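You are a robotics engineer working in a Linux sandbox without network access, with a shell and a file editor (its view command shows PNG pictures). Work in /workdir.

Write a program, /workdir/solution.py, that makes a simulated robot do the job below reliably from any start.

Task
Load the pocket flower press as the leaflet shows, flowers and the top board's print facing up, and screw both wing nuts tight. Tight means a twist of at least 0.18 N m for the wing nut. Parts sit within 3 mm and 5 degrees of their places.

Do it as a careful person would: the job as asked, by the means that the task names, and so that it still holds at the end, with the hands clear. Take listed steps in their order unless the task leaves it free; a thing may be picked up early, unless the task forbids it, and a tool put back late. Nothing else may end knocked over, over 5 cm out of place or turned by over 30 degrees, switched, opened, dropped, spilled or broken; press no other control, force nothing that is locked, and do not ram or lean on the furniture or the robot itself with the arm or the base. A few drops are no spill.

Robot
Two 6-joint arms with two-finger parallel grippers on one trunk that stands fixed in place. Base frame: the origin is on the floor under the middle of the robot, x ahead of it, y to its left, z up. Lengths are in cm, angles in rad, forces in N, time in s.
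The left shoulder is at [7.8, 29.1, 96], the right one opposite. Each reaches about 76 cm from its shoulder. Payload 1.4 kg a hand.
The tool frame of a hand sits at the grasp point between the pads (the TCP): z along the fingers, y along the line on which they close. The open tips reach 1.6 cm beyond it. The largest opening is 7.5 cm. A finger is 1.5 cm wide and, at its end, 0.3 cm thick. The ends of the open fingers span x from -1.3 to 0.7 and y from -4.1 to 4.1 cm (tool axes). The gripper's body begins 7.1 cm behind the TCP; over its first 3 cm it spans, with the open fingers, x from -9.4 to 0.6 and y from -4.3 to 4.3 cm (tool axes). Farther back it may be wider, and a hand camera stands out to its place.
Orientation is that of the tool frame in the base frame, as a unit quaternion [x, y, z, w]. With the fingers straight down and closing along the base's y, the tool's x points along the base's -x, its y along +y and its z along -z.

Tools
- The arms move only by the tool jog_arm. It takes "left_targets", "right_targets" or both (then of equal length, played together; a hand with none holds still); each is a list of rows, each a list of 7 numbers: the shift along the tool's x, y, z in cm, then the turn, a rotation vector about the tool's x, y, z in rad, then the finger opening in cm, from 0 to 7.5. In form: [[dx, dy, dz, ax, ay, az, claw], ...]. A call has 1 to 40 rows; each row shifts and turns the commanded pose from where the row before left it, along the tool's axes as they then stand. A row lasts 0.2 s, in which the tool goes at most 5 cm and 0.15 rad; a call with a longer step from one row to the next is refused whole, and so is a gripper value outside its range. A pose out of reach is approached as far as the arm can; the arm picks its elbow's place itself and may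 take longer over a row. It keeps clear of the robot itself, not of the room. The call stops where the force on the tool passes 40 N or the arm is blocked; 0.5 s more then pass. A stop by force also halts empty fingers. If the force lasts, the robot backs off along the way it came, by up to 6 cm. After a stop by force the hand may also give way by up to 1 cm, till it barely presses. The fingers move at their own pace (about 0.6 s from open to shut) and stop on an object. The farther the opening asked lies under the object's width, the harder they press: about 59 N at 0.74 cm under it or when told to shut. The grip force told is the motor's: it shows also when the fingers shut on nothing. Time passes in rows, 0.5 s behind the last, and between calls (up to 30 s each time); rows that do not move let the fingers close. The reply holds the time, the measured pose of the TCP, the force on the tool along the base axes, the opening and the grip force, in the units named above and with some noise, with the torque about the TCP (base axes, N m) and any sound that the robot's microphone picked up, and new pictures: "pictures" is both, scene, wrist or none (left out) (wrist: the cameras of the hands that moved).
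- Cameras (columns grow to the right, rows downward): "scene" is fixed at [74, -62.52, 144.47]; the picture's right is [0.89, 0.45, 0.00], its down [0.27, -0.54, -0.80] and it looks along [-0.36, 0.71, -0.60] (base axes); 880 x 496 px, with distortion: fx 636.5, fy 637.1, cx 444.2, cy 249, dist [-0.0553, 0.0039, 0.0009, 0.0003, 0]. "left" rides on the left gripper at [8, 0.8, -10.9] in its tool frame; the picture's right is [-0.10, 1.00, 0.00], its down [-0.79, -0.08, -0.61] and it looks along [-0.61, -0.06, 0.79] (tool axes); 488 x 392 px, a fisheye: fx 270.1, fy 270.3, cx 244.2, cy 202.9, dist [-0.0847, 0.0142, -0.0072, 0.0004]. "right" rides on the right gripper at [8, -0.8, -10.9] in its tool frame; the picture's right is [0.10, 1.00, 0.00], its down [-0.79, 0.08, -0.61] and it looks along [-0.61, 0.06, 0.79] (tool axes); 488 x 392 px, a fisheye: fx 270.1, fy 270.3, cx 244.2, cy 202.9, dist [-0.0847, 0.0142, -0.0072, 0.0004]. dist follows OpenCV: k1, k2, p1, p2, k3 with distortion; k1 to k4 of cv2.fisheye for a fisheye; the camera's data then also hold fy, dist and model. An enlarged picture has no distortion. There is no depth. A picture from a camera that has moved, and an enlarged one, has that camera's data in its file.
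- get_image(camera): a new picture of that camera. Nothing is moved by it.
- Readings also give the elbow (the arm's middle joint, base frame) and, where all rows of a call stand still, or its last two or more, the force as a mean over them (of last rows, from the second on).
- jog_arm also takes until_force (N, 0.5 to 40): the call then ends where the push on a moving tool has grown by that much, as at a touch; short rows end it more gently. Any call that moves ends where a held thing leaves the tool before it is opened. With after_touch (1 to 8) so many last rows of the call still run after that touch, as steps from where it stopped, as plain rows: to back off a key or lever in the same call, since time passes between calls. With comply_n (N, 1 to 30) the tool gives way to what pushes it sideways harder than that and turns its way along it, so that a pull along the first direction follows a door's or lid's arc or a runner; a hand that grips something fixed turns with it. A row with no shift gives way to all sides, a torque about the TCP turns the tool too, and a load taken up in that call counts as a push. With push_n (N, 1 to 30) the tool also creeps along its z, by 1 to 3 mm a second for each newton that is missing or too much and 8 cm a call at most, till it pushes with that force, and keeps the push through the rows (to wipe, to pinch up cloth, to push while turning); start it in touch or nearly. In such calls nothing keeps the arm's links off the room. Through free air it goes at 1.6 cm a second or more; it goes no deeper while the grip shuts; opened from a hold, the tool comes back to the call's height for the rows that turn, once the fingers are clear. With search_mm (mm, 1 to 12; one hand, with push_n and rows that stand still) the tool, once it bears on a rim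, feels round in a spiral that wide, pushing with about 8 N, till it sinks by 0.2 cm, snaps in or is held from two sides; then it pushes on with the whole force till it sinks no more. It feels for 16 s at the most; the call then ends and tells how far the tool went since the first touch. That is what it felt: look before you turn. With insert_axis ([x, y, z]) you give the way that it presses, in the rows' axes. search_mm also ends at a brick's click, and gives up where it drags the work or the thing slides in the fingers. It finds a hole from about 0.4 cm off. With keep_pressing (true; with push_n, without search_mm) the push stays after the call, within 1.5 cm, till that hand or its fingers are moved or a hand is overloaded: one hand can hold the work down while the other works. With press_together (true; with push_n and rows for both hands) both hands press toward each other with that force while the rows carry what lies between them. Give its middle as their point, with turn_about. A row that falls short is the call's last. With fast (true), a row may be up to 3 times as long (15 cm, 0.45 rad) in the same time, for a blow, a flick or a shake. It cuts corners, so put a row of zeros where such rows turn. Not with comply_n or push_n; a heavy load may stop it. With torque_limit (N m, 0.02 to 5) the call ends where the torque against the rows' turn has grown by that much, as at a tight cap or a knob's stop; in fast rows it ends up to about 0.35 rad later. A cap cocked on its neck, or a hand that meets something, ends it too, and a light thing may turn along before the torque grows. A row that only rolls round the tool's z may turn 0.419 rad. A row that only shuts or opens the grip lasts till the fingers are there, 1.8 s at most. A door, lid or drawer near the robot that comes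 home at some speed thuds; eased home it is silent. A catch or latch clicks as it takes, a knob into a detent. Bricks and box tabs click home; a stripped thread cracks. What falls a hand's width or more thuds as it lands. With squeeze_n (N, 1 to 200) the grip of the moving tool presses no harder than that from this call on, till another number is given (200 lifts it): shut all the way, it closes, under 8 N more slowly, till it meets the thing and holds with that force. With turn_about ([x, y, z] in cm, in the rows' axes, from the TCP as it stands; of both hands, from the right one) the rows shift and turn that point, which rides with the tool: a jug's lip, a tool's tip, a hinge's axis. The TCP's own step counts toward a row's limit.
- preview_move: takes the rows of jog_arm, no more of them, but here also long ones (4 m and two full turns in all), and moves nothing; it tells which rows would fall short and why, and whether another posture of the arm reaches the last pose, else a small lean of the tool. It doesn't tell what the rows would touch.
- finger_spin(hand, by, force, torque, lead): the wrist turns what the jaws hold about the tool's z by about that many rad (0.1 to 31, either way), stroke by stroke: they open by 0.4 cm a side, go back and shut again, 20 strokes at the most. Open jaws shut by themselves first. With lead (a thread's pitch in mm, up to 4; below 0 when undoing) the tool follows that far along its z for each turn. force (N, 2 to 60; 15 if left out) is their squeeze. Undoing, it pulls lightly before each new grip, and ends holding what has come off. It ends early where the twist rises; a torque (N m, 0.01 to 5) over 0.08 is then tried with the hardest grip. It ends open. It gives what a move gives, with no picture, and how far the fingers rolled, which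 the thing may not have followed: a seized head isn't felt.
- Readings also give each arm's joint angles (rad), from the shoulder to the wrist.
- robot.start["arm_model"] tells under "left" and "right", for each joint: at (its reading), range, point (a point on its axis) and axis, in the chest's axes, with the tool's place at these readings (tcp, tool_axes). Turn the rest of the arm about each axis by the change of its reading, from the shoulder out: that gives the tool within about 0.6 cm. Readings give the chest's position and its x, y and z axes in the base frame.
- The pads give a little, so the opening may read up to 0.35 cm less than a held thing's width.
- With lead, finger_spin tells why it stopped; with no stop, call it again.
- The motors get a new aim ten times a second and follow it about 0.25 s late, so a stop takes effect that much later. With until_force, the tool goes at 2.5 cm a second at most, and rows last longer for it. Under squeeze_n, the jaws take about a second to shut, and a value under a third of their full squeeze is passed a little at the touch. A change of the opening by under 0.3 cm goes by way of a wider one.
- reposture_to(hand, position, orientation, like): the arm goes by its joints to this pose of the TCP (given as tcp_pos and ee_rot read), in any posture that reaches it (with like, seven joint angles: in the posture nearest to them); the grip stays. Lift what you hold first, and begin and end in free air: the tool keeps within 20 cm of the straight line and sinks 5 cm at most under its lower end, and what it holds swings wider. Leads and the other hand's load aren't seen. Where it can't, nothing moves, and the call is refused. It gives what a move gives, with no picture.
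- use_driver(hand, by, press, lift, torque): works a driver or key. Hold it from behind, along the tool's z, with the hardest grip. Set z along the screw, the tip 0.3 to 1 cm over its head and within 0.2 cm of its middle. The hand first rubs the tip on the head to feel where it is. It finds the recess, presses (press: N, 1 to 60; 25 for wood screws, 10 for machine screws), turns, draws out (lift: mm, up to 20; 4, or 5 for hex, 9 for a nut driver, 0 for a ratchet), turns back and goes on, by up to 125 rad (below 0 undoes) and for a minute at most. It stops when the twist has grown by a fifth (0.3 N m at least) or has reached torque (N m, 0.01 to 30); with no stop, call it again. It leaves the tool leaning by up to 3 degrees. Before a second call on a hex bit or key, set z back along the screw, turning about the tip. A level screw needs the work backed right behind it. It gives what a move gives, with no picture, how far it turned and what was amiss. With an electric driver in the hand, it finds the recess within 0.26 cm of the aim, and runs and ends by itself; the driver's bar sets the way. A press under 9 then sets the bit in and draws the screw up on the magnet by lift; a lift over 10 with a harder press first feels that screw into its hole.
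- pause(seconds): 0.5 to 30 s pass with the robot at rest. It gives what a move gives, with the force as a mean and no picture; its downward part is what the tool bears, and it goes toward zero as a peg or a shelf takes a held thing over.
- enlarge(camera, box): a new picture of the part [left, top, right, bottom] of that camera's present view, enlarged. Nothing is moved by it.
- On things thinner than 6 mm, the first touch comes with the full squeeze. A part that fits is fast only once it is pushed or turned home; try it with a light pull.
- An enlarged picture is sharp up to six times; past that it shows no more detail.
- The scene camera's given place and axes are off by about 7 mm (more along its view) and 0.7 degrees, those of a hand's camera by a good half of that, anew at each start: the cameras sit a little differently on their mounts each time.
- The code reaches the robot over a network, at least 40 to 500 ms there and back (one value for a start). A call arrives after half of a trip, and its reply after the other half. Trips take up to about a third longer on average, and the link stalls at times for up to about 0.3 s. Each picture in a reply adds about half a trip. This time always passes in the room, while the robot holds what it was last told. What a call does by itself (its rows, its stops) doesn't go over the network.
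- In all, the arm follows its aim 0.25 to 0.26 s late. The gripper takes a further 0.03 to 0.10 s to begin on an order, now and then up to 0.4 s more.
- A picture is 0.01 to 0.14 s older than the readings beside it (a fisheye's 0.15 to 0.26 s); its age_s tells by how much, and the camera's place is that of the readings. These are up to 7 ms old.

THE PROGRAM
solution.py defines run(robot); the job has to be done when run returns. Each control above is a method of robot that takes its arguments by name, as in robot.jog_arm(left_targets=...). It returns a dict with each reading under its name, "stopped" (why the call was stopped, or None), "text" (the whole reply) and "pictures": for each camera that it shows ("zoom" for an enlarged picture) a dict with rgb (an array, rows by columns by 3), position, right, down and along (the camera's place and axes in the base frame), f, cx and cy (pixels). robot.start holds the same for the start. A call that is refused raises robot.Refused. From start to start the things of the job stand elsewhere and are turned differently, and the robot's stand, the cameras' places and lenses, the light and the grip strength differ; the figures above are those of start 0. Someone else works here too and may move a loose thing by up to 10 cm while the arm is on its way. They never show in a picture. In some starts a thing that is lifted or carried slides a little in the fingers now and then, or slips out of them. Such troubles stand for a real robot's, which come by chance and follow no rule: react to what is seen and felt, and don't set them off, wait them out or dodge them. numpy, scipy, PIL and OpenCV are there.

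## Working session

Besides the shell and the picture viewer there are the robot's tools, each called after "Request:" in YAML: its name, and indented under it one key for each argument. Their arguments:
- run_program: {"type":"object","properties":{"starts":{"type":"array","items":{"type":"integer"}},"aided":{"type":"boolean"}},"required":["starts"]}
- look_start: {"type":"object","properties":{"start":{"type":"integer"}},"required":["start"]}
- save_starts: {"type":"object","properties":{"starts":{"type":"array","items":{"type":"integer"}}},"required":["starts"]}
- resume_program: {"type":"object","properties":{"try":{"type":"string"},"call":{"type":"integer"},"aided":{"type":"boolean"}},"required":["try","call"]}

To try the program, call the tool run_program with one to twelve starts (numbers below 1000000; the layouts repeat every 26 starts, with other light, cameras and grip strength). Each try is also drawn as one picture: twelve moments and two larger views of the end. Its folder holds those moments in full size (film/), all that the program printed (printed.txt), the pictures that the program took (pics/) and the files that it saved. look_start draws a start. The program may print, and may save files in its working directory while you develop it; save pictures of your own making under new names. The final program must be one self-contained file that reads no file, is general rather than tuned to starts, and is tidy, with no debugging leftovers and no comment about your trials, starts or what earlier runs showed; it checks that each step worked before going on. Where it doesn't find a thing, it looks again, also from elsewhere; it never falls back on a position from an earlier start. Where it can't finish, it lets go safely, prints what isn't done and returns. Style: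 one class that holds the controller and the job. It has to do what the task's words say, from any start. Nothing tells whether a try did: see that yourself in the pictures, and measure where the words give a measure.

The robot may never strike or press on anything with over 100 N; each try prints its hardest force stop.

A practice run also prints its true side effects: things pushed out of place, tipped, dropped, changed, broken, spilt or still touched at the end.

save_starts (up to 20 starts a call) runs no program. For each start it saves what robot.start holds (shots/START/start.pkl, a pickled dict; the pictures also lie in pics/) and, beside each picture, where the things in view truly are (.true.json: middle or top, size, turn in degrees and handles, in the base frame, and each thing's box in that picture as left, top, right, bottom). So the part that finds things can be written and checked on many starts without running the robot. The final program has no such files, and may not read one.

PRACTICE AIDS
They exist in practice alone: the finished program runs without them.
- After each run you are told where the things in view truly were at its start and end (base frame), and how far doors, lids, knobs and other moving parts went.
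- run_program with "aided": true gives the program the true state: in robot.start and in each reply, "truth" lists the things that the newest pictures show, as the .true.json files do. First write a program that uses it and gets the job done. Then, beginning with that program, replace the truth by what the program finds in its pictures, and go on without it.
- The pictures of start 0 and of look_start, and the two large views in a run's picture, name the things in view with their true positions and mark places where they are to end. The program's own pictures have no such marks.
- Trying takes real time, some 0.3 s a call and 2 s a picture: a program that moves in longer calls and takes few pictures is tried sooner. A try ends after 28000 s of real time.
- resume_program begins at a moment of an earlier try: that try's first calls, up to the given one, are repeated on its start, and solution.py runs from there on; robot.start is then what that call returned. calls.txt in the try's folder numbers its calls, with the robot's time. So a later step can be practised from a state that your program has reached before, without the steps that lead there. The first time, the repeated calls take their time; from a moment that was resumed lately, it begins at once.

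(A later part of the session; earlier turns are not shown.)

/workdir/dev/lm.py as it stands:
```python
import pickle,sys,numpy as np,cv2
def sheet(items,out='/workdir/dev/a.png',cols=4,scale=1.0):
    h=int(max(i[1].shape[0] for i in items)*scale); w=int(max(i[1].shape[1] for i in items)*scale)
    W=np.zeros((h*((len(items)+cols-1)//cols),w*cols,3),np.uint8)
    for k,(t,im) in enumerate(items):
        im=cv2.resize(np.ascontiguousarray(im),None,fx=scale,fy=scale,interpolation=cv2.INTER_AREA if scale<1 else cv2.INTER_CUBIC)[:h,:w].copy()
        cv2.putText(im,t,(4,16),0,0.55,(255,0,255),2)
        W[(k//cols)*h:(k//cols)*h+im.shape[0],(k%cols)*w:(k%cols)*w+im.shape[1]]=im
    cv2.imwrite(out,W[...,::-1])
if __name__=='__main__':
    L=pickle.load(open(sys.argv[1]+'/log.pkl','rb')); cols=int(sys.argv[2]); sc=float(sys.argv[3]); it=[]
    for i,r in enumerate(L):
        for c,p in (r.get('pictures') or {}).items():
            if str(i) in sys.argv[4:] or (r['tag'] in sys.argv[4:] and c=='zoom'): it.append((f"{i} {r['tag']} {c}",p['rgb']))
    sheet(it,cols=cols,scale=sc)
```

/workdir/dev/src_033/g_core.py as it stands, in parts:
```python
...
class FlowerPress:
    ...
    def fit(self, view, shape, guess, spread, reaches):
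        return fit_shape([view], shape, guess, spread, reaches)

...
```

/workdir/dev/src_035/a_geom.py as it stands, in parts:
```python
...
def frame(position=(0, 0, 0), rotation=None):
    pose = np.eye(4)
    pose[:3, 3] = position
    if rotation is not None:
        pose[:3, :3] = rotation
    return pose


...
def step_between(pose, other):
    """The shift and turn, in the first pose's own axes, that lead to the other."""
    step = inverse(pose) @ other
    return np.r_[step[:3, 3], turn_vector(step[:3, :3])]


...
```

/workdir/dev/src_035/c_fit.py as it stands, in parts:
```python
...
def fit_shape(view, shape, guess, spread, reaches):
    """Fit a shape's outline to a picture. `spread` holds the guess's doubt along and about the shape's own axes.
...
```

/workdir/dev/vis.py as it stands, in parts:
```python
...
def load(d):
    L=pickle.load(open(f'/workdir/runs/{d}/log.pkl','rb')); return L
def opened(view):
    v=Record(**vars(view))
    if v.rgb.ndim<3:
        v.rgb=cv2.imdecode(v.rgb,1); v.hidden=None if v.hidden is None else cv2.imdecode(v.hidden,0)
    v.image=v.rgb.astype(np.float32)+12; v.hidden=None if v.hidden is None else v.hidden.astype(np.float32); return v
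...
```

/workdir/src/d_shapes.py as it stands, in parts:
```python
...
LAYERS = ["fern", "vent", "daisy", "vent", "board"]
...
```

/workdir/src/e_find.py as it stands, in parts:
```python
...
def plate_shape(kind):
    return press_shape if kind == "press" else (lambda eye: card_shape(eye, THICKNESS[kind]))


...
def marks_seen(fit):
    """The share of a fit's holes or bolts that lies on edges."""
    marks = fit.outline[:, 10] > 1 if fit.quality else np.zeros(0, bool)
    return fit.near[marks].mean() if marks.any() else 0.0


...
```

```bash
cd /workdir && cat src/c_fit.py; cat dev/t63.py
```

```text
# An outline is an array of rows: point (3), tangent (3), outward direction (3), plain band behind it (cm), weight.
def line(start, end, outward, band=0.0, weight=1.0, spacing=0.25):
    start, end = np.asarray(start, float), np.asarray(end, float)
    count = max(2, int(np.linalg.norm(end - start) / spacing))
    points = start + np.outer((np.arange(count) + 0.5) / count, end - start)
    return np.hstack([points, np.tile([*unit(end - start), *outward, band, weight], (count, 1))])


def arc(centre, radius, count, band=0.0, weight=1.0, sense=1, facing=None, limit=0.15):
    """A level circle, or the part of it that faces one way; sense -1 makes it the rim of a hole."""
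    angles = (np.arange(count) + 0.5) * 2 * np.pi / count
    radial = np.column_stack([np.cos(angles), np.sin(angles), np.zeros(count)])
    rows = np.hstack([centre + radius * radial, np.cross(UP, radial), sense * radial, np.tile([band, weight], (count, 1))])
    return rows if facing is None else rows[radial[:, :2] @ unit(facing[:2]) > limit]


def cylinder_sides(eye, foot, radius, height, weight=1.0, spacing=0.2):
    side = unit(np.cross(UP, eye - foot))
    return np.vstack([line(foot + s * side * radius, foot + s * side * radius + UP * height, s * side, 0, weight, spacing)
                      for s in (1, -1)])


def slab(eye, length, width, thickness, bevel, band=0.3, spacing=0.25):
    """Edges of a bevelled plate whose top face is centred on the origin."""
    edges = []
    for outward, half, along in (((1, 0, 0), length / 2, width), ((-1, 0, 0), length / 2, width),
                                 ((0, 1, 0), width / 2, length), ((0, -1, 0), width / 2, length)):
        outward = np.array(outward, float)
        reach, slant = np.cross(UP, outward) * (along / 2 - 0.2), (eye @ outward - half) / max(eye[2], 1.0)
        crest, shoulder = outward * (half - bevel), outward * half - UP * bevel
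        foot = crest - UP * thickness if slant > 1 else outward * half - UP * (thickness - bevel)
        if slant * thickness > 0.1:
            parts = [(foot, 0.0, 0.7), (crest, band, 0.5)]
        else:
            parts = [(foot if slant > 0 else shoulder if slant > -1 else crest, band, 1.0)]
        edges += [line(at - reach, at + reach, outward, plain, weight, spacing * (1.0 if along < 8 else 1.5)) for at, plain, weight in parts]
    return np.vstack(edges)


def prism(corners, low, high, axes=(0, 1, 2)):
    """Planes (outward normal, offset) of a convex anticlockwise polygon drawn out along the third of `axes`."""
    corners = np.asarray(corners, float)
    normals = unit(np.roll(corners, -1, 0) - corners)[:, ::-1] * [1, -1]
    planes = np.vstack([np.column_stack([normals, np.zeros(len(corners)), np.sum(normals * corners, 1)]),
                        (0, 0, 1, high), (0, 0, -1, -low)])
    return planes[:, [*np.argsort(axes), 3]]


def unhidden(outline, eye, *bodies):
    """The outline without the points that convex bodies hide."""
    for planes in bodies:
        rate = (eye - outline[:, :3]) @ planes[:, :3].T
        crossings = (planes[:, 3] - outline[:, :3] @ planes[:, :3].T) / np.where(np.abs(rate) < 1e-9, 1e-9, rate)
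        enters, leaves = np.where(rate < -1e-9, crossings, 0.0).max(1), np.where(rate < -1e-9, 1.0, crossings).min(1)
        outline = outline[np.maximum(enters, 0.0) >= leaves]
    return outline


def moved(outline, pose):
    rotation = pose[:3, :3].T
    return np.hstack([apply(pose, outline[:, :3]), outline[:, 3:6] @ rotation, outline[:, 6:9] @ rotation, outline[:, 9:]])


def sample(image, pixels):
    pixels = np.asarray(pixels, np.float32)
    flat = pixels.reshape(-1, pixels.shape[-2], 2)
    values = cv2.remap(image, flat[..., 0], flat[..., 1], cv2.INTER_LINEAR, borderMode=cv2.BORDER_REPLICATE)
    return values.reshape(pixels.shape[:-1] + image.shape[2:])


def edge_profiles(view, outline, pose, reach):
    """Edge strength across each outline point, and how the point moves across its edge with pose and focal length."""
    def pixels(points, at=pose):
        return project(view, apply(at, points))

    points = outline[:, :3]
    here = pixels(points)
    tangent = unit(pixels(points + 0.01 * outline[:, 3:6]) - here)
    normal = tangent[:, ::-1] * [1, -1]
    scale = np.sum((pixels(points + 0.01 * outline[:, 6:9]) - here) * normal, 1) / 0.01
    normal *= np.where(scale < 0, -1, 1)[:, None]
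    seen = np.all((here > 3) & (here < view.size - 4), 1)
    if view.hidden is not None:
        seen &= sample(view.hidden, here[None])[0] < 0.05
    if seen.sum() < 4:
        return None
    slopes = np.column_stack([np.sum((pixels(points, nudged(pose, step)) - here) * normal, 1) / 1e-3
                              for step in np.eye(6) * 1e-3] + [np.sum((here - view.centre) * normal, 1)])
    here, tangent, normal, scale, slopes, outline = (a[seen] for a in (here, tangent, normal, scale, slopes, outline))
    margin = 16
    offsets = np.arange(-reach - margin, reach + margin + 1)
    grid = here[:, None] + normal[:, None] * offsets[None, :, None]
    profile = np.mean([sample(view.image, grid + tangent[:, None] * k) for k in (-2, -1, 0, 1, 2)], 0)
    change = ndimage.gaussian_filter1d(profile, 1.0, axis=1, order=1)
    surround = ndimage.gaussian_filter1d(profile, 4.0, axis=1)
    contrast = np.linalg.norm(tones(change / surround), axis=2)
    steepness = contrast * surround.mean(2)
    strength = contrast ** 2 / (contrast ** 2 + 0.03 ** 2)
    if view.hidden is not None:
        strength *= sample(view.hidden, grid) < 0.05
    total = np.cumsum(strength, 1)
    band = np.clip(outline[:, 9] * np.abs(scale), 2, margin - 5).astype(int)[:, None]
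    index = np.arange(margin, margin + 2 * reach + 1)[None].repeat(len(here), 0)
    behind = (np.take_along_axis(total, index - 4, 1) - np.take_along_axis(total, index - 4 - band, 1)) / band
    merit = strength[:, margin:-margin] * (1 - np.minimum(1.5 * behind, 0.9) * (outline[:, 9:10] > 0))
    left, middle, right = (steepness[:, margin + k:steepness.shape[1] - margin + k] for k in (-1, 0, 1))
    merit = np.where((middle >= left) & (middle > right), merit, 0.0)
    exact = offsets[margin:-margin] + 0.5 * (right - left) / np.maximum(2 * middle - left - right, 1e-9)
    best = np.argsort(-merit, 1)[:, :5]
    return slopes, np.take_along_axis(exact, best, 1), np.take_along_axis(merit, best, 1), outline


def solve_edges(slopes, offsets, merit, weight, information, pull, draws):
    """The pose step that puts most outline points on edges: random small sets, then reweighted least squares."""
    count = len(slopes)

    def support(steps, width):
        miss = offsets[None] - (steps @ slopes.T)[:, :, None]
        near = merit[None] * np.exp(-0.5 * (miss / width) ** 2)
        pick = near.argmax(2)
        return near.max(2), offsets[np.arange(count)[None], pick]

    def score(steps, width):
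        return support(steps, width)[0] @ weight - 0.5 * np.einsum("ki,ij,kj->k", steps - pull, information, steps - pull)

    def refined(steps):
        for width in (2.5, 2.0, 1.5, 1.2, 1.0, 0.8, 0.8):
            near, target = support(steps, width)
            weighted = (near * weight)[:, :, None] * slopes[None]
            normal = weighted.transpose(0, 2, 1) @ slopes + information
            steps = np.linalg.solve(normal, (np.einsum("kni,kn->ki", weighted, target) + information @ pull)[..., None])[..., 0]
        best = np.argmax(score(steps, 1.0))
        near, target = support(steps[best:best + 1], 1.2)
        return steps[best], near[0], target[0] - slopes @ steps[best], normal[best]

    def drawn(size, chance, step, held):
        """The best steps that meet `size` random edges each, otherwise held near `step`."""
        rows, columns = np.divmod(random.choice(chance.size, (draws, size), p=chance.ravel() / chance.sum()), merit.shape[1])
        a = slopes[rows]
        right = np.einsum("kni,kn->ki", a, offsets[rows, columns]) + information @ pull + held @ step
        steps = np.linalg.solve(a.transpose(0, 2, 1) @ a + information + held, right[..., None])[..., 0]
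        return np.vstack([step, steps[np.argsort(-score(steps, 2.0))[:20]]])

    if not draws:
        return refined(np.zeros((1, 6)))
    random = np.random.default_rng(0)
    leverage = np.einsum("ni,ij,nj->n", slopes, np.linalg.inv(slopes.T @ slopes + information), slopes)
    chance = merit ** 3 * leverage[:, None] + 1e-12
    step, near, miss, normal = refined(drawn(7, chance, np.zeros(6), np.zeros((6, 6))))
    for size, hold in ((2, 0.01), (4, 0.002)):
        unmet = np.abs(offsets - (slopes @ step)[:, None]) > 2
        step, near, miss, normal = refined(drawn(size, chance * (0.1 + unmet), step, hold * normal))
    return step, near, miss, normal


def fit_shape(view, shape, guess, spread, reaches):
    """Fit a shape's outline to a picture. `spread` holds the guess's doubt along and about the shape's own axes.

    Returns the pose, the share of the outline that lies on edges, the share that shows, and the matched edges.
    """
    information, pose = np.diag(1 / np.square(spread)), guess
    for reach in reaches:
        whole = shape(apply(inverse(pose), view.pose[:3, 3]))
        edges = edge_profiles(view, whole, pose, reach)
        if edges is None:
            return Record(pose=guess, quality=0.0, shown=0.0)
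        slopes, offsets, merit, outline = edges
        pull, weight = step_between(pose, guess), outline[:, 10]
        step, near, miss, _ = solve_edges(slopes[:, :6], offsets, merit, weight, information, pull, 700 if reach > 5 else 0)
        pose = nudged(pose, step)
    return Record(pose=pose, quality=near @ weight / weight.sum(), shown=len(outline) / len(whole),
                  outline=outline, near=near, miss=miss, slopes=slopes)
from vis import *
import os,time
merit=lambda f: f.quality+marks_seen(f)
rows=[]
for run in sorted(r for r in os.listdir('../runs') if r[:3] in sys.argv[1:]):
    L=load(run); by={}; pts=sorted((p[0],a) for a,p in L['points'].items())
    for f in L['fits']:
        if f.who.endswith('/see_card'): by.setdefault(f.n,[]).append(f)
    for n,fs in by.items():
        step=[a for k,a in pts if k<n][-1]; kind=LAYERS[int(step[1:])-1]; f=fs[-1]; rows.append((merit(f.fit),f.fit.quality))
        if merit(f.fit)<1.35:
            v=opened(f.view); g=fs[0].guess; t=time.time()
            fits=[fit_shape(v,plate_shape(kind),g@frame((x,0,0)),[0.8,0.3,0.8,0.06,0.2,0.08],(80,40,12,4)) for x in (0,-2,2)]
            print(run[:3],run[9:],n,kind,len(fs),'q%.2f m%.2f sh%.2f'%(f.fit.quality,marks_seen(f.fit),f.fit.shown),step_between(g,f.fit.pose)[[0,2,4]],'|',*['%.2f %.2f %s'%(x.quality,marks_seen(x),step_between(g,x.pose)[[0,2,4]]) for x in fits],'%.1f'%(time.time()-t))
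r=np.array(rows); print(len(r),np.percentile(r,[1,5,10,25,50],0))
```

```bash
cd /workdir/dev && cat > t66.py <<'E'
from vis import *
import os,time
rows=[]
for run in sorted(r for r in os.listdir('../runs') if r[:3] in sys.argv[1:]):
    L=load(run); by={}; pts=sorted((p[0],a) for a,p in L['points'].items())
    for f in L['fits']:
        if f.who.endswith('/see_card'): by.setdefault(f.n,[]).append(f)
    for n,fs in by.items():
        step=[a for k,a in pts if k<n][-1]; kind=LAYERS[int(step[1:])-1]; f=fs[0]; rows.append(f.fit.quality)
        if f.fit.quality<0.8:
            v=opened(f.view); g=f.guess
            fits=[fit_shape(v,plate_shape(kind),g@frame((x,0,0)),[0.8,0.3,0.8,0.06,0.2,0.08],(80,40,12,4)) for x in (0,-2,2)]
            b=max(fits,key=lambda x:x.quality); d=step_between(f.fit.pose,b.pose)
            print(run[:3],run[9:],n,kind,'q%.2f m%.2f'%(f.fit.quality,marks_seen(f.fit)),'-> q%.2f m%.2f'%(b.quality,marks_seen(b)),d, 'CH' if b.quality>f.fit.quality+.04 else '')
r=np.array(rows); print(len(r),np.percentile(r,[1,5,10,25,50],0))
E
time python t66.py 034 035
```

```text
034 54 47 fern q0.69 m0.72 -> q0.68 m0.72 [ 0.01  0.   -0.   -0.   -0.   -0.  ] 
034 54 54 fern q0.80 m0.72 -> q0.78 m0.72 [ 0.01  0.   -0.    0.   -0.    0.  ] 
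034 54 67 vent q0.79 m0.82 -> q0.74 m0.84 [ 0.  0. -0. -0.  0. -0.] 
034 54 93 vent q0.78 m0.84 -> q0.74 m0.89 [ 0.02  0.01 -0.02  0.   -0.    0.  ] 
034 54 105 vent q0.80 m0.92 -> q0.74 m0.92 [-0.01 -0.    0.01 -0.    0.   -0.  ] 
034 54 110 vent q0.74 m0.63 -> q0.70 m0.62 [ 0.01  0.01 -0.02 -0.   -0.    0.  ] 
034 54 157 vent q0.73 m0.63 -> q0.68 m0.68 [ 0.01  0.01 -0.01  0.   -0.    0.  ] 
034 54 172 board q0.79 m0.86 -> q0.75 m0.85 [-0.  0.  0. -0.  0.  0.] 
034 54 174 board q0.74 m0.93 -> q0.71 m0.93 [-0. -0.  0.  0. -0.  0.] 
034 54 179 board q0.78 m0.93 -> q0.73 m0.93 [-0. -0.  0. -0.  0.  0.] 
034 54 182 board q0.73 m0.92 -> q0.69 m0.92 [-0.01 -0.    0.01 -0.    0.    0.  ] 
034 54 191 board q0.66 m0.66 -> q0.63 m0.66 [-0. -0.  0. -0.  0. -0.] 
034 55 66 fern q0.73 m0.67 -> q0.72 m0.67 [ 0.  0. -0.  0. -0.  0.] 
034 55 80 vent q0.77 m0.85 -> q0.72 m0.89 [ 0.01 -0.   -0.01 -0.01 -0.   -0.  ] 
034 55 89 vent q0.76 m0.67 -> q0.70 m0.68 [ 0.  0.  0. -0. -0.  0.] 
034 55 118 vent q0.79 m0.87 -> q0.70 m0.86 [-0. -0.  0.  0. -0. -0.] 
034 55 122 vent q0.76 m0.72 -> q0.69 m0.72 [ 0.  0. -0.  0.  0.  0.] 
034 55 133 board q0.78 m0.83 -> q0.72 m0.87 [-0.02  0.    0.03 -0.01  0.   -0.  ] 
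034 55 135 board q0.76 m0.93 -> q0.72 m0.93 [-0.  0.  0.  0.  0.  0.] 
034 55 142 board q0.73 m0.74 -> q0.70 m0.75 [ 0.    0.   -0.01  0.    0.    0.  ] 
034 57 51 fern q0.72 m0.78 -> q0.69 m0.81 [-0.03  0.01  0.01 -0.    0.   -0.  ] 
034 57 53 fern q0.70 m0.78 -> q0.67 m0.78 [ 0. -0. -0. -0. -0. -0.] 
034 57 58 fern q0.68 m0.78 -> q0.66 m0.77 [ 0.02  0.   -0.   -0.   -0.   -0.  ] 
034 57 65 fern q0.68 m0.69 -> q0.67 m0.70 [-0. -0. -0. -0.  0. -0.] 
034 57 78 vent q0.79 m0.80 -> q0.72 m0.75 [ 0.04  0.01 -0.05  0.   -0.   -0.  ] 
034 57 83 vent q0.74 m0.66 -> q0.67 m0.64 [ 0.02  0.   -0.04  0.   -0.   -0.  ] 
034 57 112 vent q0.78 m0.79 -> q0.72 m0.81 [ 0.    0.   -0.01  0.   -0.    0.  ] 
034 57 119 vent q0.78 m0.75 -> q0.72 m0.72 [ 0.01  0.   -0.01  0.   -0.    0.  ] 
034 57 132 board q0.79 m0.94 -> q0.72 m0.94 [ 0.01 -0.   -0.01 -0.   -0.   -0.  ] 
034 57 137 board q0.70 m0.70 -> q0.68 m0.73 [ 0.    0.   -0.01  0.   -0.    0.  ] 
034 59 70 fern q0.69 m0.74 -> q0.68 m0.74 [-0.  0.  0. -0.  0.  0.] 
034 59 72 fern q0.74 m0.88 -> q0.72 m0.88 [-0. -0.  0.  0.  0. -0.] 
034 59 77 fern q0.70 m0.89 -> q0.69 m0.89 [ 0.02  0.   -0.01 -0.   -0.    0.  ] 
034 59 87 fern q0.77 m0.70 -> q0.74 m0.70 [ 0.01  0.   -0.    0.   -0.   -0.  ] 
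034 59 105 vent q0.78 m0.87 -> q0.73 m0.87 [ 0.03  0.01 -0.04 -0.   -0.   -0.  ] 
034 59 114 vent q0.75 m0.71 -> q0.69 m0.71 [ 0.    0.   -0.01 -0.   -0.   -0.  ] 
034 59 148 vent q0.76 m0.76 -> q0.73 m0.82 [ 0.11 -0.   -0.16  0.   -0.01  0.  ] 
034 59 150 vent q0.77 m0.87 -> q0.71 m0.86 [ 0.01 -0.   -0.02  0.   -0.    0.  ] 
034 59 156 vent q0.76 m0.77 -> q0.72 m0.76 [ 0.    0.01 -0.    0.01 -0.    0.  ] 
034 59 167 board q0.78 m0.86 -> q0.76 m0.86 [ 0.  0. -0. -0. -0. -0.] 
034 59 169 board q0.74 m0.93 -> q0.70 m0.94 [ 0.01 -0.   -0.01 -0.   -0.   -0.  ] 
034 59 175 board q0.70 m0.71 -> q0.67 m0.71 [ 0.01  0.   -0.01  0.   -0.    0.  ] 
034 61 83 vent q0.76 m0.85 -> q0.66 m0.73 [ 0.03  0.01 -0.03 -0.   -0.   -0.  ] 
034 61 89 vent q0.74 m0.74 -> q0.69 m0.73 [ 0.    0.01 -0.   -0.   -0.   -0.  ] 
034 61 124 vent q0.79 m0.84 -> q0.75 m0.86 [ 0.02  0.   -0.03  0.   -0.    0.  ] 
034 61 126 vent q0.76 m0.85 -> q0.74 m0.89 [ 0.04  0.   -0.06 -0.   -0.01 -0.  ] 
034 61 134 vent q0.74 m0.73 -> q0.69 m0.72 [ 0.06 -0.01 -0.08  0.   -0.01  0.  ] 
034 61 147 board q0.78 m0.84 -> q0.71 m0.83 [-0.  0.  0. -0.  0. -0.] 
034 61 149 board q0.78 m0.89 -> q0.74 m0.90 [-0.01  0.    0.01  0.    0.    0.  ] 
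034 61 155 board q0.74 m0.80 -> q0.69 m0.78 [ 0.04 -0.   -0.07 -0.   -0.01  0.  ] 
034 63 63 fern q0.61 m0.61 -> q0.50 m0.97 [ 4.48 -0.06 -0.89  0.01  0.1  -0.  ] 
034 63 67 fern q0.63 m0.73 -> q0.68 m0.94 [-0.25 -0.06 -0.49 -0.    0.06 -0.04] CH
034 63 70 fern q0.61 m0.80 -> q0.64 m0.94 [-0.78 -0.17 -0.46  0.01  0.07  0.07] 
034 63 75 fern q0.66 m0.62 -> q0.66 m0.93 [-0.24 -0.01 -0.53  0.    0.07 -0.  ] 
034 63 89 vent q0.80 m0.91 -> q0.73 m0.90 [-0.   -0.01  0.   -0.   -0.   -0.  ] 
034 63 99 vent q0.73 m0.61 -> q0.63 m0.55 [ 0.01  0.   -0.01  0.   -0.    0.  ] 
034 63 121 daisy q0.79 m0.70 -> q0.72 m0.70 [ 0.    0.   -0.01  0.    0.    0.  ] 
034 63 133 vent q0.78 m0.81 -> q0.71 m0.78 [-0.01  0.    0.01 -0.    0.    0.  ] 
034 63 141 vent q0.74 m0.63 -> q0.67 m0.61 [ 0.07 -0.   -0.08  0.01 -0.01  0.  ] 
034 63 157 board q0.79 m0.86 -> q0.73 m0.86 [-0. -0.  0.  0.  0.  0.] 
034 63 159 board q0.75 m0.93 -> q0.70 m0.93 [-0. -0.  0.  0.  0. -0.] 
034 63 163 board q0.72 m0.69 -> q0.69 m0.72 [ 0.    0.   -0.01 -0.   -0.    0.  ] 
034 64 49 fern q0.78 m0.68 -> q0.78 m0.68 [ 0.  0. -0. -0. -0.  0.] 
034 64 51 fern q0.73 m0.63 -> q0.72 m0.63 [ 0.03  0.   -0.   -0.   -0.    0.  ] 
034 64 57 fern q0.74 m0.65 -> q0.71 m0.63 [-0.05 -0.    0.    0.    0.    0.  ] 
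034 64 71 vent q0.77 m0.91 -> q0.73 m0.91 [ 0.  0. -0. -0.  0. -0.] 
034 64 73 vent q0.73 m0.76 -> q0.66 m0.76 [ 0.  0. -0. -0.  0. -0.] 
034 64 78 vent q0.69 m0.67 -> q0.64 m0.64 [-0.  0.  0. -0.  0. -0.] 
034 64 91 daisy q0.79 m0.70 -> q0.73 m0.70 [ 0.  0. -0.  0.  0.  0.] 
034 64 94 daisy q0.77 m0.70 -> q0.73 m0.69 [ 0.  0. -0.  0. -0.  0.] 
034 64 106 vent q0.76 m0.83 -> q0.71 m0.83 [-0.  0.  0. -0.  0.  0.] 
034 64 108 vent q0.73 m0.80 -> q0.68 m0.80 [ 0.02 -0.   -0.02 -0.   -0.   -0.  ] 
034 64 114 vent q0.68 m0.65 -> q0.65 m0.66 [ 0.    0.   -0.01 -0.    0.   -0.  ] 
034 64 125 board q0.74 m0.86 -> q0.70 m0.87 [-0.01  0.    0.01 -0.    0.   -0.  ] 
034 64 127 board q0.71 m0.87 -> q0.66 m0.88 [ 0.02 -0.   -0.02  0.   -0.    0.  ] 
034 64 135 board q0.66 m0.66 -> q0.61 m0.61 [ 0.03 -0.01 -0.05  0.   -0.    0.  ] 
034 65 50 fern q0.75 m0.89 -> q0.73 m0.90 [ 0.01  0.   -0.   -0.   -0.    0.  ] 
034 65 55 fern q0.76 m0.88 -> q0.75 m0.88 [ 0.  0. -0. -0. -0.  0.] 
034 65 67 fern q0.75 m0.90 -> q0.74 m0.90 [ 0.02  0.   -0.    0.   -0.   -0.  ] 
034 65 74 fern q0.76 m0.90 -> q0.75 m0.90 [ 0.02  0.   -0.    0.   -0.    0.  ] 
034 65 77 fern q0.59 m0.46 -> q0.77 m0.78 [ 0.16  0.02  0.02 -0.   -0.01  0.  ] CH
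034 65 80 fern q0.76 m0.91 -> q0.73 m0.91 [ 0.01  0.   -0.    0.   -0.    0.  ] 
034 65 87 fern q0.77 m0.85 -> q0.75 m0.86 [ 0.01  0.   -0.   -0.   -0.    0.  ] 
034 65 90 fern q0.77 m0.91 -> q0.75 m0.91 [ 0.01  0.   -0.   -0.   -0.   -0.  ] 
034 65 97 fern q0.60 m0.49 -> q0.78 m0.80 [ 0.15  0.02  0.03  0.   -0.01  0.  ] CH
034 65 121 fern q0.76 m0.92 -> q0.75 m0.92 [ 0.02  0.   -0.   -0.   -0.   -0.  ] 
034 65 126 fern q0.75 m0.89 -> q0.73 m0.89 [ 0.01  0.   -0.    0.   -0.    0.  ] 
034 65 134 fern q0.73 m0.82 -> q0.75 m0.86 [ 0.  0.  0.  0. -0.  0.] 
034 65 137 fern q0.79 m0.89 -> q0.78 m0.89 [ 0.  0. -0. -0. -0. -0.] 
034 65 141 fern q0.72 m0.68 -> q0.70 m0.69 [ 0.01  0.   -0.    0.   -0.    0.  ] 
034 65 153 vent q0.78 m0.83 -> q0.70 m0.82 [-0.   -0.    0.01  0.    0.    0.  ] 
034 65 155 vent q0.77 m0.90 -> q0.74 m0.91 [ 0.03  0.01 -0.04  0.   -0.    0.  ] 
034 65 164 vent q0.71 m0.71 -> q0.64 m0.71 [ 0.01  0.01 -0.02  0.   -0.    0.  ] 
034 65 183 daisy q0.76 m0.69 -> q0.69 m0.66 [ 0.01  0.   -0.01  0.   -0.    0.  ] 
034 65 196 vent q0.80 m0.92 -> q0.73 m0.89 [-0.   -0.01  0.    0.    0.   -0.  ] 
034 65 200 vent q0.80 m0.90 -> q0.73 m0.90 [ 0.01  0.01 -0.01  0.01 -0.    0.  ] 
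034 65 211 board q0.78 m0.86 -> q0.73 m0.88 [-0.  0.  0. -0.  0. -0.] 
034 65 213 board q0.71 m0.84 -> q0.64 m0.86 [ 0.    0.   -0.01  0.   -0.    0.  ] 
034 65 223 board q0.77 m0.90 -> q0.72 m0.91 [ 0.  0. -0.  0. -0.  0.] 
034 65 226 board q0.74 m0.87 -> q0.68 m0.88 [-0.01  0.    0.   -0.    0.   -0.  ] 
034 65 230 board q0.72 m0.79 -> q0.69 m0.81 [ 0.    0.   -0.01  0.   -0.    0.  ] 
034 66 52 fern q0.70 m0.61 -> q0.69 m0.64 [ 0.03  0.   -0.01 -0.   -0.   -0.  ] 
034 66 59 fern q0.79 m0.88 -> q0.76 m0.89 [ 0.02  0.   -0.01 -0.   -0.    0.  ] 
034 66 63 fern q0.77 m0.66 -> q0.75 m0.67 [ 0.  0. -0. -0. -0. -0.] 
034 66 74 vent q0.80 m0.85 -> q0.72 m0.84 [ 0.01 -0.   -0.    0.   -0.   -0.  ] 
034 66 81 vent q0.68 m0.61 -> q0.64 m0.59 [ 0.02  0.02 -0.04  0.01 -0.    0.  ] 
034 66 126 daisy q0.78 m0.68 -> q0.71 m0.66 [-0.  0.  0.  0. -0.  0.] 
034 66 157 vent q0.71 m0.67 -> q0.70 m0.73 [ 0.02  0.01 -0.03  0.   -0.    0.  ] 
034 66 170 board q0.72 m0.93 -> q0.68 m0.93 [-0.01  0.    0.01  0.    0.    0.  ] 
034 66 178 board q0.72 m0.74 -> q0.68 m0.74 [ 0.01  0.   -0.01  0.   -0.   -0.  ] 
034 68 54 fern q0.29 m0.42 -> q0.76 m0.84 [ 0.8  -0.25  0.43  0.02  0.03 -0.03] CH
034 68 56 fern q0.65 m0.87 -> q0.64 m0.87 [ 0.01  0.   -0.   -0.   -0.    0.  ] 
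034 68 63 fern q0.59 m0.70 -> q0.58 m0.70 [ 0.01  0.   -0.    0.   -0.    0.  ] 
034 68 77 vent q0.80 m0.85 -> q0.74 m0.87 [ 0. -0. -0. -0. -0. -0.] 
034 68 82 vent q0.79 m0.85 -> q0.73 m0.86 [ 0.02  0.   -0.02 -0.   -0.   -0.  ] 
034 68 92 vent q0.74 m0.67 -> q0.69 m0.64 [ 0.    0.   -0.01 -0.   -0.    0.  ] 
034 68 110 daisy q0.76 m0.72 -> q0.71 m0.73 [-0.  0. -0.  0.  0.  0.] 
034 68 128 vent q0.75 m0.70 -> q0.71 m0.72 [-0. -0. -0.  0.  0. -0.] 
034 68 139 board q0.74 m0.84 -> q0.70 m0.83 [-0.   -0.    0.01  0.01  0.    0.  ] 
034 68 141 board q0.72 m0.88 -> q0.69 m0.88 [-0.01  0.    0.    0.    0.    0.  ] 
034 68 148 board q0.67 m0.72 -> q0.64 m0.73 [ 0.  0. -0.  0.  0.  0.] 
034 71 53 fern q0.37 m0.41 -> q0.84 m0.79 [ 1.24 -0.31  0.3  -0.01 -0.03 -0.03] CH
034 71 60 fern q0.67 m0.81 -> q0.71 m0.85 [ 0.02 -0.09 -1.45  0.    0.18 -0.03] CH
034 71 64 fern q0.72 m0.69 -> q0.71 m0.69 [ 0. -0. -0. -0.  0.  0.] 
034 71 83 vent q0.72 m0.68 -> q0.66 m0.64 [ 0.   -0.   -0.01  0.01  0.    0.  ] 
034 71 101 daisy q0.79 m0.73 -> q0.73 m0.72 [ 0.  0. -0.  0.  0.  0.] 
034 71 114 vent q0.77 m0.90 -> q0.69 m0.89 [ 0.01  0.01 -0.01  0.   -0.    0.  ] 
034 71 124 vent q0.74 m0.70 -> q0.70 m0.70 [ 0.01  0.   -0.01  0.   -0.    0.  ] 
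034 71 139 board q0.78 m0.95 -> q0.76 m0.95 [ 0. -0. -0.  0. -0. -0.] 
034 71 152 board q0.79 m0.95 -> q0.76 m0.95 [ 0.01  0.   -0.01  0.   -0.    0.  ] 
034 71 161 board q0.77 m0.82 -> q0.73 m0.82 [ 0.    0.   -0.01  0.   -0.    0.  ] 
034 77 49 fern q0.70 m0.68 -> q0.70 m0.67 [ 0.04 -0.   -0.02 -0.   -0.    0.  ] 
034 77 51 fern q0.77 m0.88 -> q0.75 m0.89 [ 0.01  0.   -0.01  0.   -0.    0.  ] 
034 77 56 fern q0.69 m0.60 -> q0.82 m0.88 [-0.16  0.   -0.   -0.    0.01 -0.  ] CH
034 77 60 fern q0.76 m0.67 -> q0.73 m0.66 [ 0.  0. -0.  0.  0.  0.] 
034 77 71 vent q0.79 m0.82 -> q0.73 m0.82 [ 0.01  0.   -0.01  0.   -0.   -0.  ] 
034 77 73 vent q0.75 m0.82 -> q0.68 m0.82 [ 0.01 -0.   -0.01 -0.01  0.   -0.  ] 
034 77 77 vent q0.72 m0.60 -> q0.70 m0.67 [ 0.    0.   -0.01  0.    0.   -0.  ] 
034 77 96 daisy q0.77 m0.69 -> q0.69 m0.68 [ 0. -0. -0.  0.  0. -0.] 
034 77 109 vent q0.78 m0.89 -> q0.73 m0.87 [ 0.02 -0.   -0.02  0.   -0.   -0.  ] 
034 77 115 vent q0.76 m0.71 -> q0.70 m0.68 [ 0.    0.   -0.01  0.   -0.    0.  ] 
034 77 126 board q0.78 m0.86 -> q0.73 m0.88 [-0.  0.  0. -0.  0. -0.] 
034 77 128 board q0.74 m0.88 -> q0.67 m0.88 [ 0.01  0.   -0.01  0.   -0.    0.  ] 
034 77 135 board q0.75 m0.90 -> q0.71 m0.90 [ 0.  0. -0. -0. -0.  0.] 
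034 77 138 board q0.72 m0.90 -> q0.65 m0.91 [ 0.01 -0.   -0.01 -0.   -0.   -0.  ] 
034 77 144 board q0.76 m0.85 -> q0.73 m0.86 [ 0.01  0.   -0.01  0.   -0.    0.  ] 
034 77 147 board q0.71 m0.90 -> q0.66 m0.89 [-0.01  0.    0.   -0.   -0.   -0.  ] 
034 77 155 board q0.67 m0.62 -> q0.63 m0.64 [ 0.    0.   -0.01  0.   -0.    0.  ] 
035 100 48 fern q0.74 m0.72 -> q0.74 m0.72 [ 0.01  0.   -0.   -0.   -0.   -0.  ] 
035 100 54 fern q0.75 m0.71 -> q0.73 m0.71 [ 0.  0. -0.  0. -0. -0.] 
035 100 66 vent q0.70 m0.79 -> q0.66 m0.78 [ 0.  0. -0.  0.  0.  0.] 
035 100 68 vent q0.71 m0.82 -> q0.66 m0.84 [-0.01  0.    0.01  0.01  0.    0.  ] 
035 100 76 vent q0.68 m0.66 -> q0.63 m0.65 [ 0.01  0.   -0.03  0.   -0.    0.  ] 
035 100 95 daisy q0.77 m0.73 -> q0.73 m0.74 [ 0. -0. -0. -0.  0. -0.] 
035 100 106 vent q0.72 m0.90 -> q0.71 m0.91 [ 0.01 -0.   -0.01  0.   -0.    0.  ] 
035 100 108 vent q0.74 m0.93 -> q0.70 m0.93 [-0.01  0.    0.01  0.    0.    0.  ] 
035 100 112 vent q0.69 m0.72 -> q0.65 m0.73 [ 0.01  0.   -0.02  0.   -0.    0.  ] 
035 100 125 board q0.79 m0.90 -> q0.77 m0.90 [ 0.  0. -0. -0.  0. -0.] 
035 100 127 board q0.76 m0.94 -> q0.74 m0.94 [-0.  0.  0.  0.  0.  0.] 
035 100 132 board q0.72 m0.78 -> q0.71 m0.79 [ 0.  0. -0. -0.  0.  0.] 
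035 102 52 fern q0.80 m0.83 -> q0.79 m0.83 [ 0.01 -0.   -0.   -0.   -0.    0.  ] 
035 102 54 fern q0.64 m0.85 -> q0.62 m0.85 [-0.01 -0.    0.    0.    0.    0.  ] 
035 102 59 fern q0.73 m0.71 -> q0.71 m0.71 [ 0.  0. -0. -0. -0.  0.] 
035 102 82 vent q0.76 m0.71 -> q0.72 m0.69 [ 0.  0. -0.  0. -0.  0.] 
035 102 116 vent q0.76 m0.67 -> q0.73 m0.67 [ 0.    0.   -0.01  0.    0.    0.  ] 
035 102 129 board q0.79 m0.92 -> q0.74 m0.91 [ 0. -0. -0.  0. -0. -0.] 
035 102 137 board q0.78 m0.91 -> q0.74 m0.90 [-0. -0. -0.  0.  0.  0.] 
035 102 142 board q0.72 m0.71 -> q0.69 m0.70 [ 0.01  0.   -0.01  0.   -0.   -0.  ] 
035 85 48 fern q0.46 m0.75 -> q0.65 m0.65 [ 0.15 -0.24 -0.35  0.01  0.04 -0.03] CH
035 85 50 fern q0.72 m0.82 -> q0.70 m0.82 [ 0.01  0.   -0.    0.   -0.   -0.  ] 
035 85 55 fern q0.69 m0.80 -> q0.66 m0.81 [ 0.01  0.   -0.   -0.   -0.    0.  ] 
035 85 58 fern q0.67 m0.78 -> q0.66 m0.78 [-0.01  0.    0.    0.    0.   -0.  ] 
035 85 64 fern q0.75 m0.78 -> q0.73 m0.78 [-0. -0.  0.  0.  0. -0.] 
035 85 72 fern q0.58 m0.62 -> q0.55 m0.57 [ 0.01  0.   -0.   -0.   -0.   -0.  ] 
035 85 86 vent q0.78 m0.86 -> q0.77 m0.92 [ 0.01 -0.   -0.01 -0.   -0.   -0.  ] 
035 85 102 vent q0.75 m0.68 -> q0.70 m0.67 [ 0.01 -0.   -0.01 -0.   -0.   -0.  ] 
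035 85 146 daisy q0.78 m0.69 -> q0.72 m0.68 [ 0.  0. -0.  0.  0.  0.] 
035 85 160 vent q0.79 m0.84 -> q0.76 m0.90 [ 0.01 -0.   -0.01 -0.   -0.   -0.  ] 
035 85 166 vent q0.75 m0.68 -> q0.67 m0.64 [ 0.01  0.   -0.   -0.   -0.   -0.  ] 
035 85 180 board q0.72 m0.91 -> q0.68 m0.91 [-0.01  0.    0.   -0.    0.   -0.  ] 
035 85 188 board q0.67 m0.66 -> q0.63 m0.64 [ 0.  0. -0. -0. -0. -0.] 
035 93 53 fern q0.64 m0.69 -> q0.63 m0.68 [ 0.  0. -0. -0. -0. -0.] 
035 93 55 fern q0.75 m0.80 -> q0.72 m0.79 [ 0.  0. -0.  0. -0.  0.] 
035 93 67 fern q0.73 m0.65 -> q0.71 m0.65 [ 0. -0. -0.  0. -0. -0.] 
035 93 78 vent q0.76 m0.86 -> q0.70 m0.86 [-0.  0. -0. -0. -0.  0.] 
035 93 80 vent q0.65 m0.67 -> q0.59 m0.66 [ 0.  0.  0.  0. -0. -0.] 
035 93 87 vent q0.71 m0.72 -> q0.64 m0.67 [ 0.01  0.   -0.02 -0.   -0.   -0.  ] 
035 93 100 daisy q0.77 m0.78 -> q0.69 m0.77 [-0.  0. -0.  0.  0.  0.] 
035 93 107 daisy q0.73 m0.65 -> q0.66 m0.65 [ 0. -0. -0.  0.  0. -0.] 
035 93 120 vent q0.78 m0.85 -> q0.72 m0.85 [ 0.01  0.   -0.01  0.   -0.    0.  ] 
035 93 122 vent q0.73 m0.80 -> q0.64 m0.81 [-0.01 -0.    0.01  0.01 -0.   -0.  ] 
035 93 126 vent q0.71 m0.73 -> q0.65 m0.74 [ 0.01  0.01 -0.02  0.   -0.    0.  ] 
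035 93 139 board q0.77 m0.84 -> q0.72 m0.84 [ 0. -0. -0.  0.  0.  0.] 
035 93 141 board q0.71 m0.88 -> q0.66 m0.89 [-0.    0.    0.01 -0.    0.    0.  ] 
035 93 151 board q0.65 m0.71 -> q0.62 m0.72 [ 0.  0. -0. -0. -0.  0.] 
035 96 52 fern q0.69 m0.79 -> q0.68 m0.80 [-0. -0.  0.  0.  0. -0.] 
035 96 69 fern q0.72 m0.61 -> q0.72 m0.60 [ 0.  0. -0.  0. -0.  0.] 
035 96 80 vent q0.74 m0.78 -> q0.69 m0.77 [ 0.01  0.01 -0.01  0.   -0.    0.  ] 
035 96 82 vent q0.69 m0.68 -> q0.63 m0.71 [ 0.01 -0.   -0.02  0.   -0.   -0.  ] 
035 96 88 vent q0.78 m0.82 -> q0.75 m0.84 [ 0.01  0.   -0.01  0.   -0.    0.  ] 
035 96 91 vent q0.71 m0.71 -> q0.63 m0.72 [ 0.03  0.   -0.04  0.   -0.   -0.  ] 
035 96 97 vent q0.69 m0.62 -> q0.63 m0.58 [ 0.01  0.   -0.01 -0.   -0.   -0.  ] 
035 96 112 daisy q0.76 m0.70 -> q0.70 m0.70 [ 0.  0. -0. -0.  0. -0.] 
035 96 116 daisy q0.77 m0.67 -> q0.74 m0.66 [ 0.  0. -0.  0. -0.  0.] 
035 96 129 vent q0.72 m0.74 -> q0.68 m0.78 [ 0.    0.   -0.01  0.   -0.   -0.  ] 
035 96 136 vent q0.78 m0.78 -> q0.72 m0.77 [-0. -0. -0.  0. -0. -0.] 
035 96 147 board q0.75 m0.83 -> q0.70 m0.84 [-0.01  0.    0.01 -0.    0.    0.  ] 
035 96 149 board q0.69 m0.77 -> q0.65 m0.77 [ 0.    0.   -0.01  0.   -0.   -0.  ] 
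035 96 157 board q0.75 m0.81 -> q0.72 m0.82 [-0.  0. -0. -0.  0.  0.] 
035 96 160 board q0.71 m0.77 -> q0.69 m0.77 [-0.01  0.    0.01 -0.    0.    0.  ] 
035 96 166 board q0.76 m0.82 -> q0.72 m0.82 [ 0.  0. -0.  0. -0. -0.] 
035 96 172 board q0.71 m0.80 -> q0.68 m0.80 [ 0.    0.   -0.01 -0.   -0.    0.  ] 
035 96 176 board q0.66 m0.60 -> q0.64 m0.64 [ 0.01  0.   -0.01  0.   -0.    0.  ] 
035 98 50 fern q0.53 m0.37 -> q0.81 m0.70 [ 2.43 -0.07  0.02  0.04  0.   -0.  ] CH
035 98 52 fern q0.54 m0.71 -> q0.72 m0.76 [ 3.13 -0.06  0.05  0.04 -0.    0.01] CH
035 98 57 fern q0.53 m0.71 -> q0.73 m0.74 [ 3.58 -0.04  0.01  0.02  0.01 -0.01] CH
035 98 61 fern q0.47 m0.55 -> q0.80 m0.85 [ 3.19  0.05  0.08  0.   -0.01  0.01] CH
035 98 67 fern q0.70 m0.85 -> q0.69 m0.86 [ 0.01  0.   -0.   -0.   -0.    0.  ] 
035 98 73 fern q0.71 m0.69 -> q0.69 m0.69 [ 0.01  0.   -0.    0.   -0.    0.  ] 
035 98 84 vent q0.79 m0.86 -> q0.73 m0.85 [ 0. -0. -0. -0. -0. -0.] 
035 98 93 vent q0.74 m0.74 -> q0.70 m0.73 [-0.  0. -0. -0.  0. -0.] 
035 98 114 daisy q0.78 m0.72 -> q0.72 m0.70 [ 0.  0. -0.  0.  0.  0.] 
035 98 127 vent q0.77 m0.82 -> q0.72 m0.81 [ 0.   -0.   -0.01  0.   -0.   -0.  ] 
035 98 133 vent q0.72 m0.67 -> q0.67 m0.67 [-0. -0.  0.  0.  0. -0.] 
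035 98 144 board q0.80 m0.88 -> q0.75 m0.87 [-0.  0.  0. -0.  0.  0.] 
035 98 146 board q0.73 m0.92 -> q0.68 m0.91 [-0.01  0.    0.01 -0.    0.   -0.  ] 
035 98 152 board q0.65 m0.64 -> q0.61 m0.62 [ 0.    0.   -0.01 -0.01  0.   -0.  ] 
035 99 52 fern q0.80 m0.81 -> q0.78 m0.81 [ 0.01 -0.   -0.   -0.   -0.   -0.  ] 
035 99 63 fern q0.79 m0.65 -> q0.78 m0.66 [ 0.  0. -0. -0. -0. -0.] 
035 99 74 vent q0.78 m0.82 -> q0.71 m0.81 [-0.  0. -0. -0. -0.  0.] 
035 99 76 vent q0.75 m0.78 -> q0.72 m0.80 [ 0.02  0.01 -0.03 -0.   -0.   -0.  ] 
035 99 85 vent q0.75 m0.72 -> q0.71 m0.74 [ 0.    0.01 -0.01 -0.   -0.   -0.  ] 
035 99 120 daisy q0.80 m0.73 -> q0.74 m0.80 [ 0.01 -0.   -0.02  0.   -0.    0.  ] 
035 99 126 daisy q0.78 m0.68 -> q0.72 m0.68 [ 0.  0. -0.  0. -0.  0.] 
035 99 139 vent q0.80 m0.89 -> q0.74 m0.92 [ 0.01  0.   -0.01  0.   -0.   -0.  ] 
035 99 143 vent q0.75 m0.76 -> q0.69 m0.74 [ 0.    0.   -0.01  0.    0.    0.  ] 
035 99 154 board q0.77 m0.87 -> q0.72 m0.87 [ 0.01  0.01 -0.02  0.   -0.   -0.  ] 
035 99 156 board q0.77 m0.89 -> q0.70 m0.88 [ 0.01  0.   -0.01  0.   -0.    0.  ] 
035 99 166 board q0.73 m0.75 -> q0.69 m0.75 [ 0.  0. -0.  0. -0.  0.] 
348 [0.5  0.65 0.69 0.73 0.77]
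real	1m48.819s
user	3m31.550s
sys	0m2.830s
```

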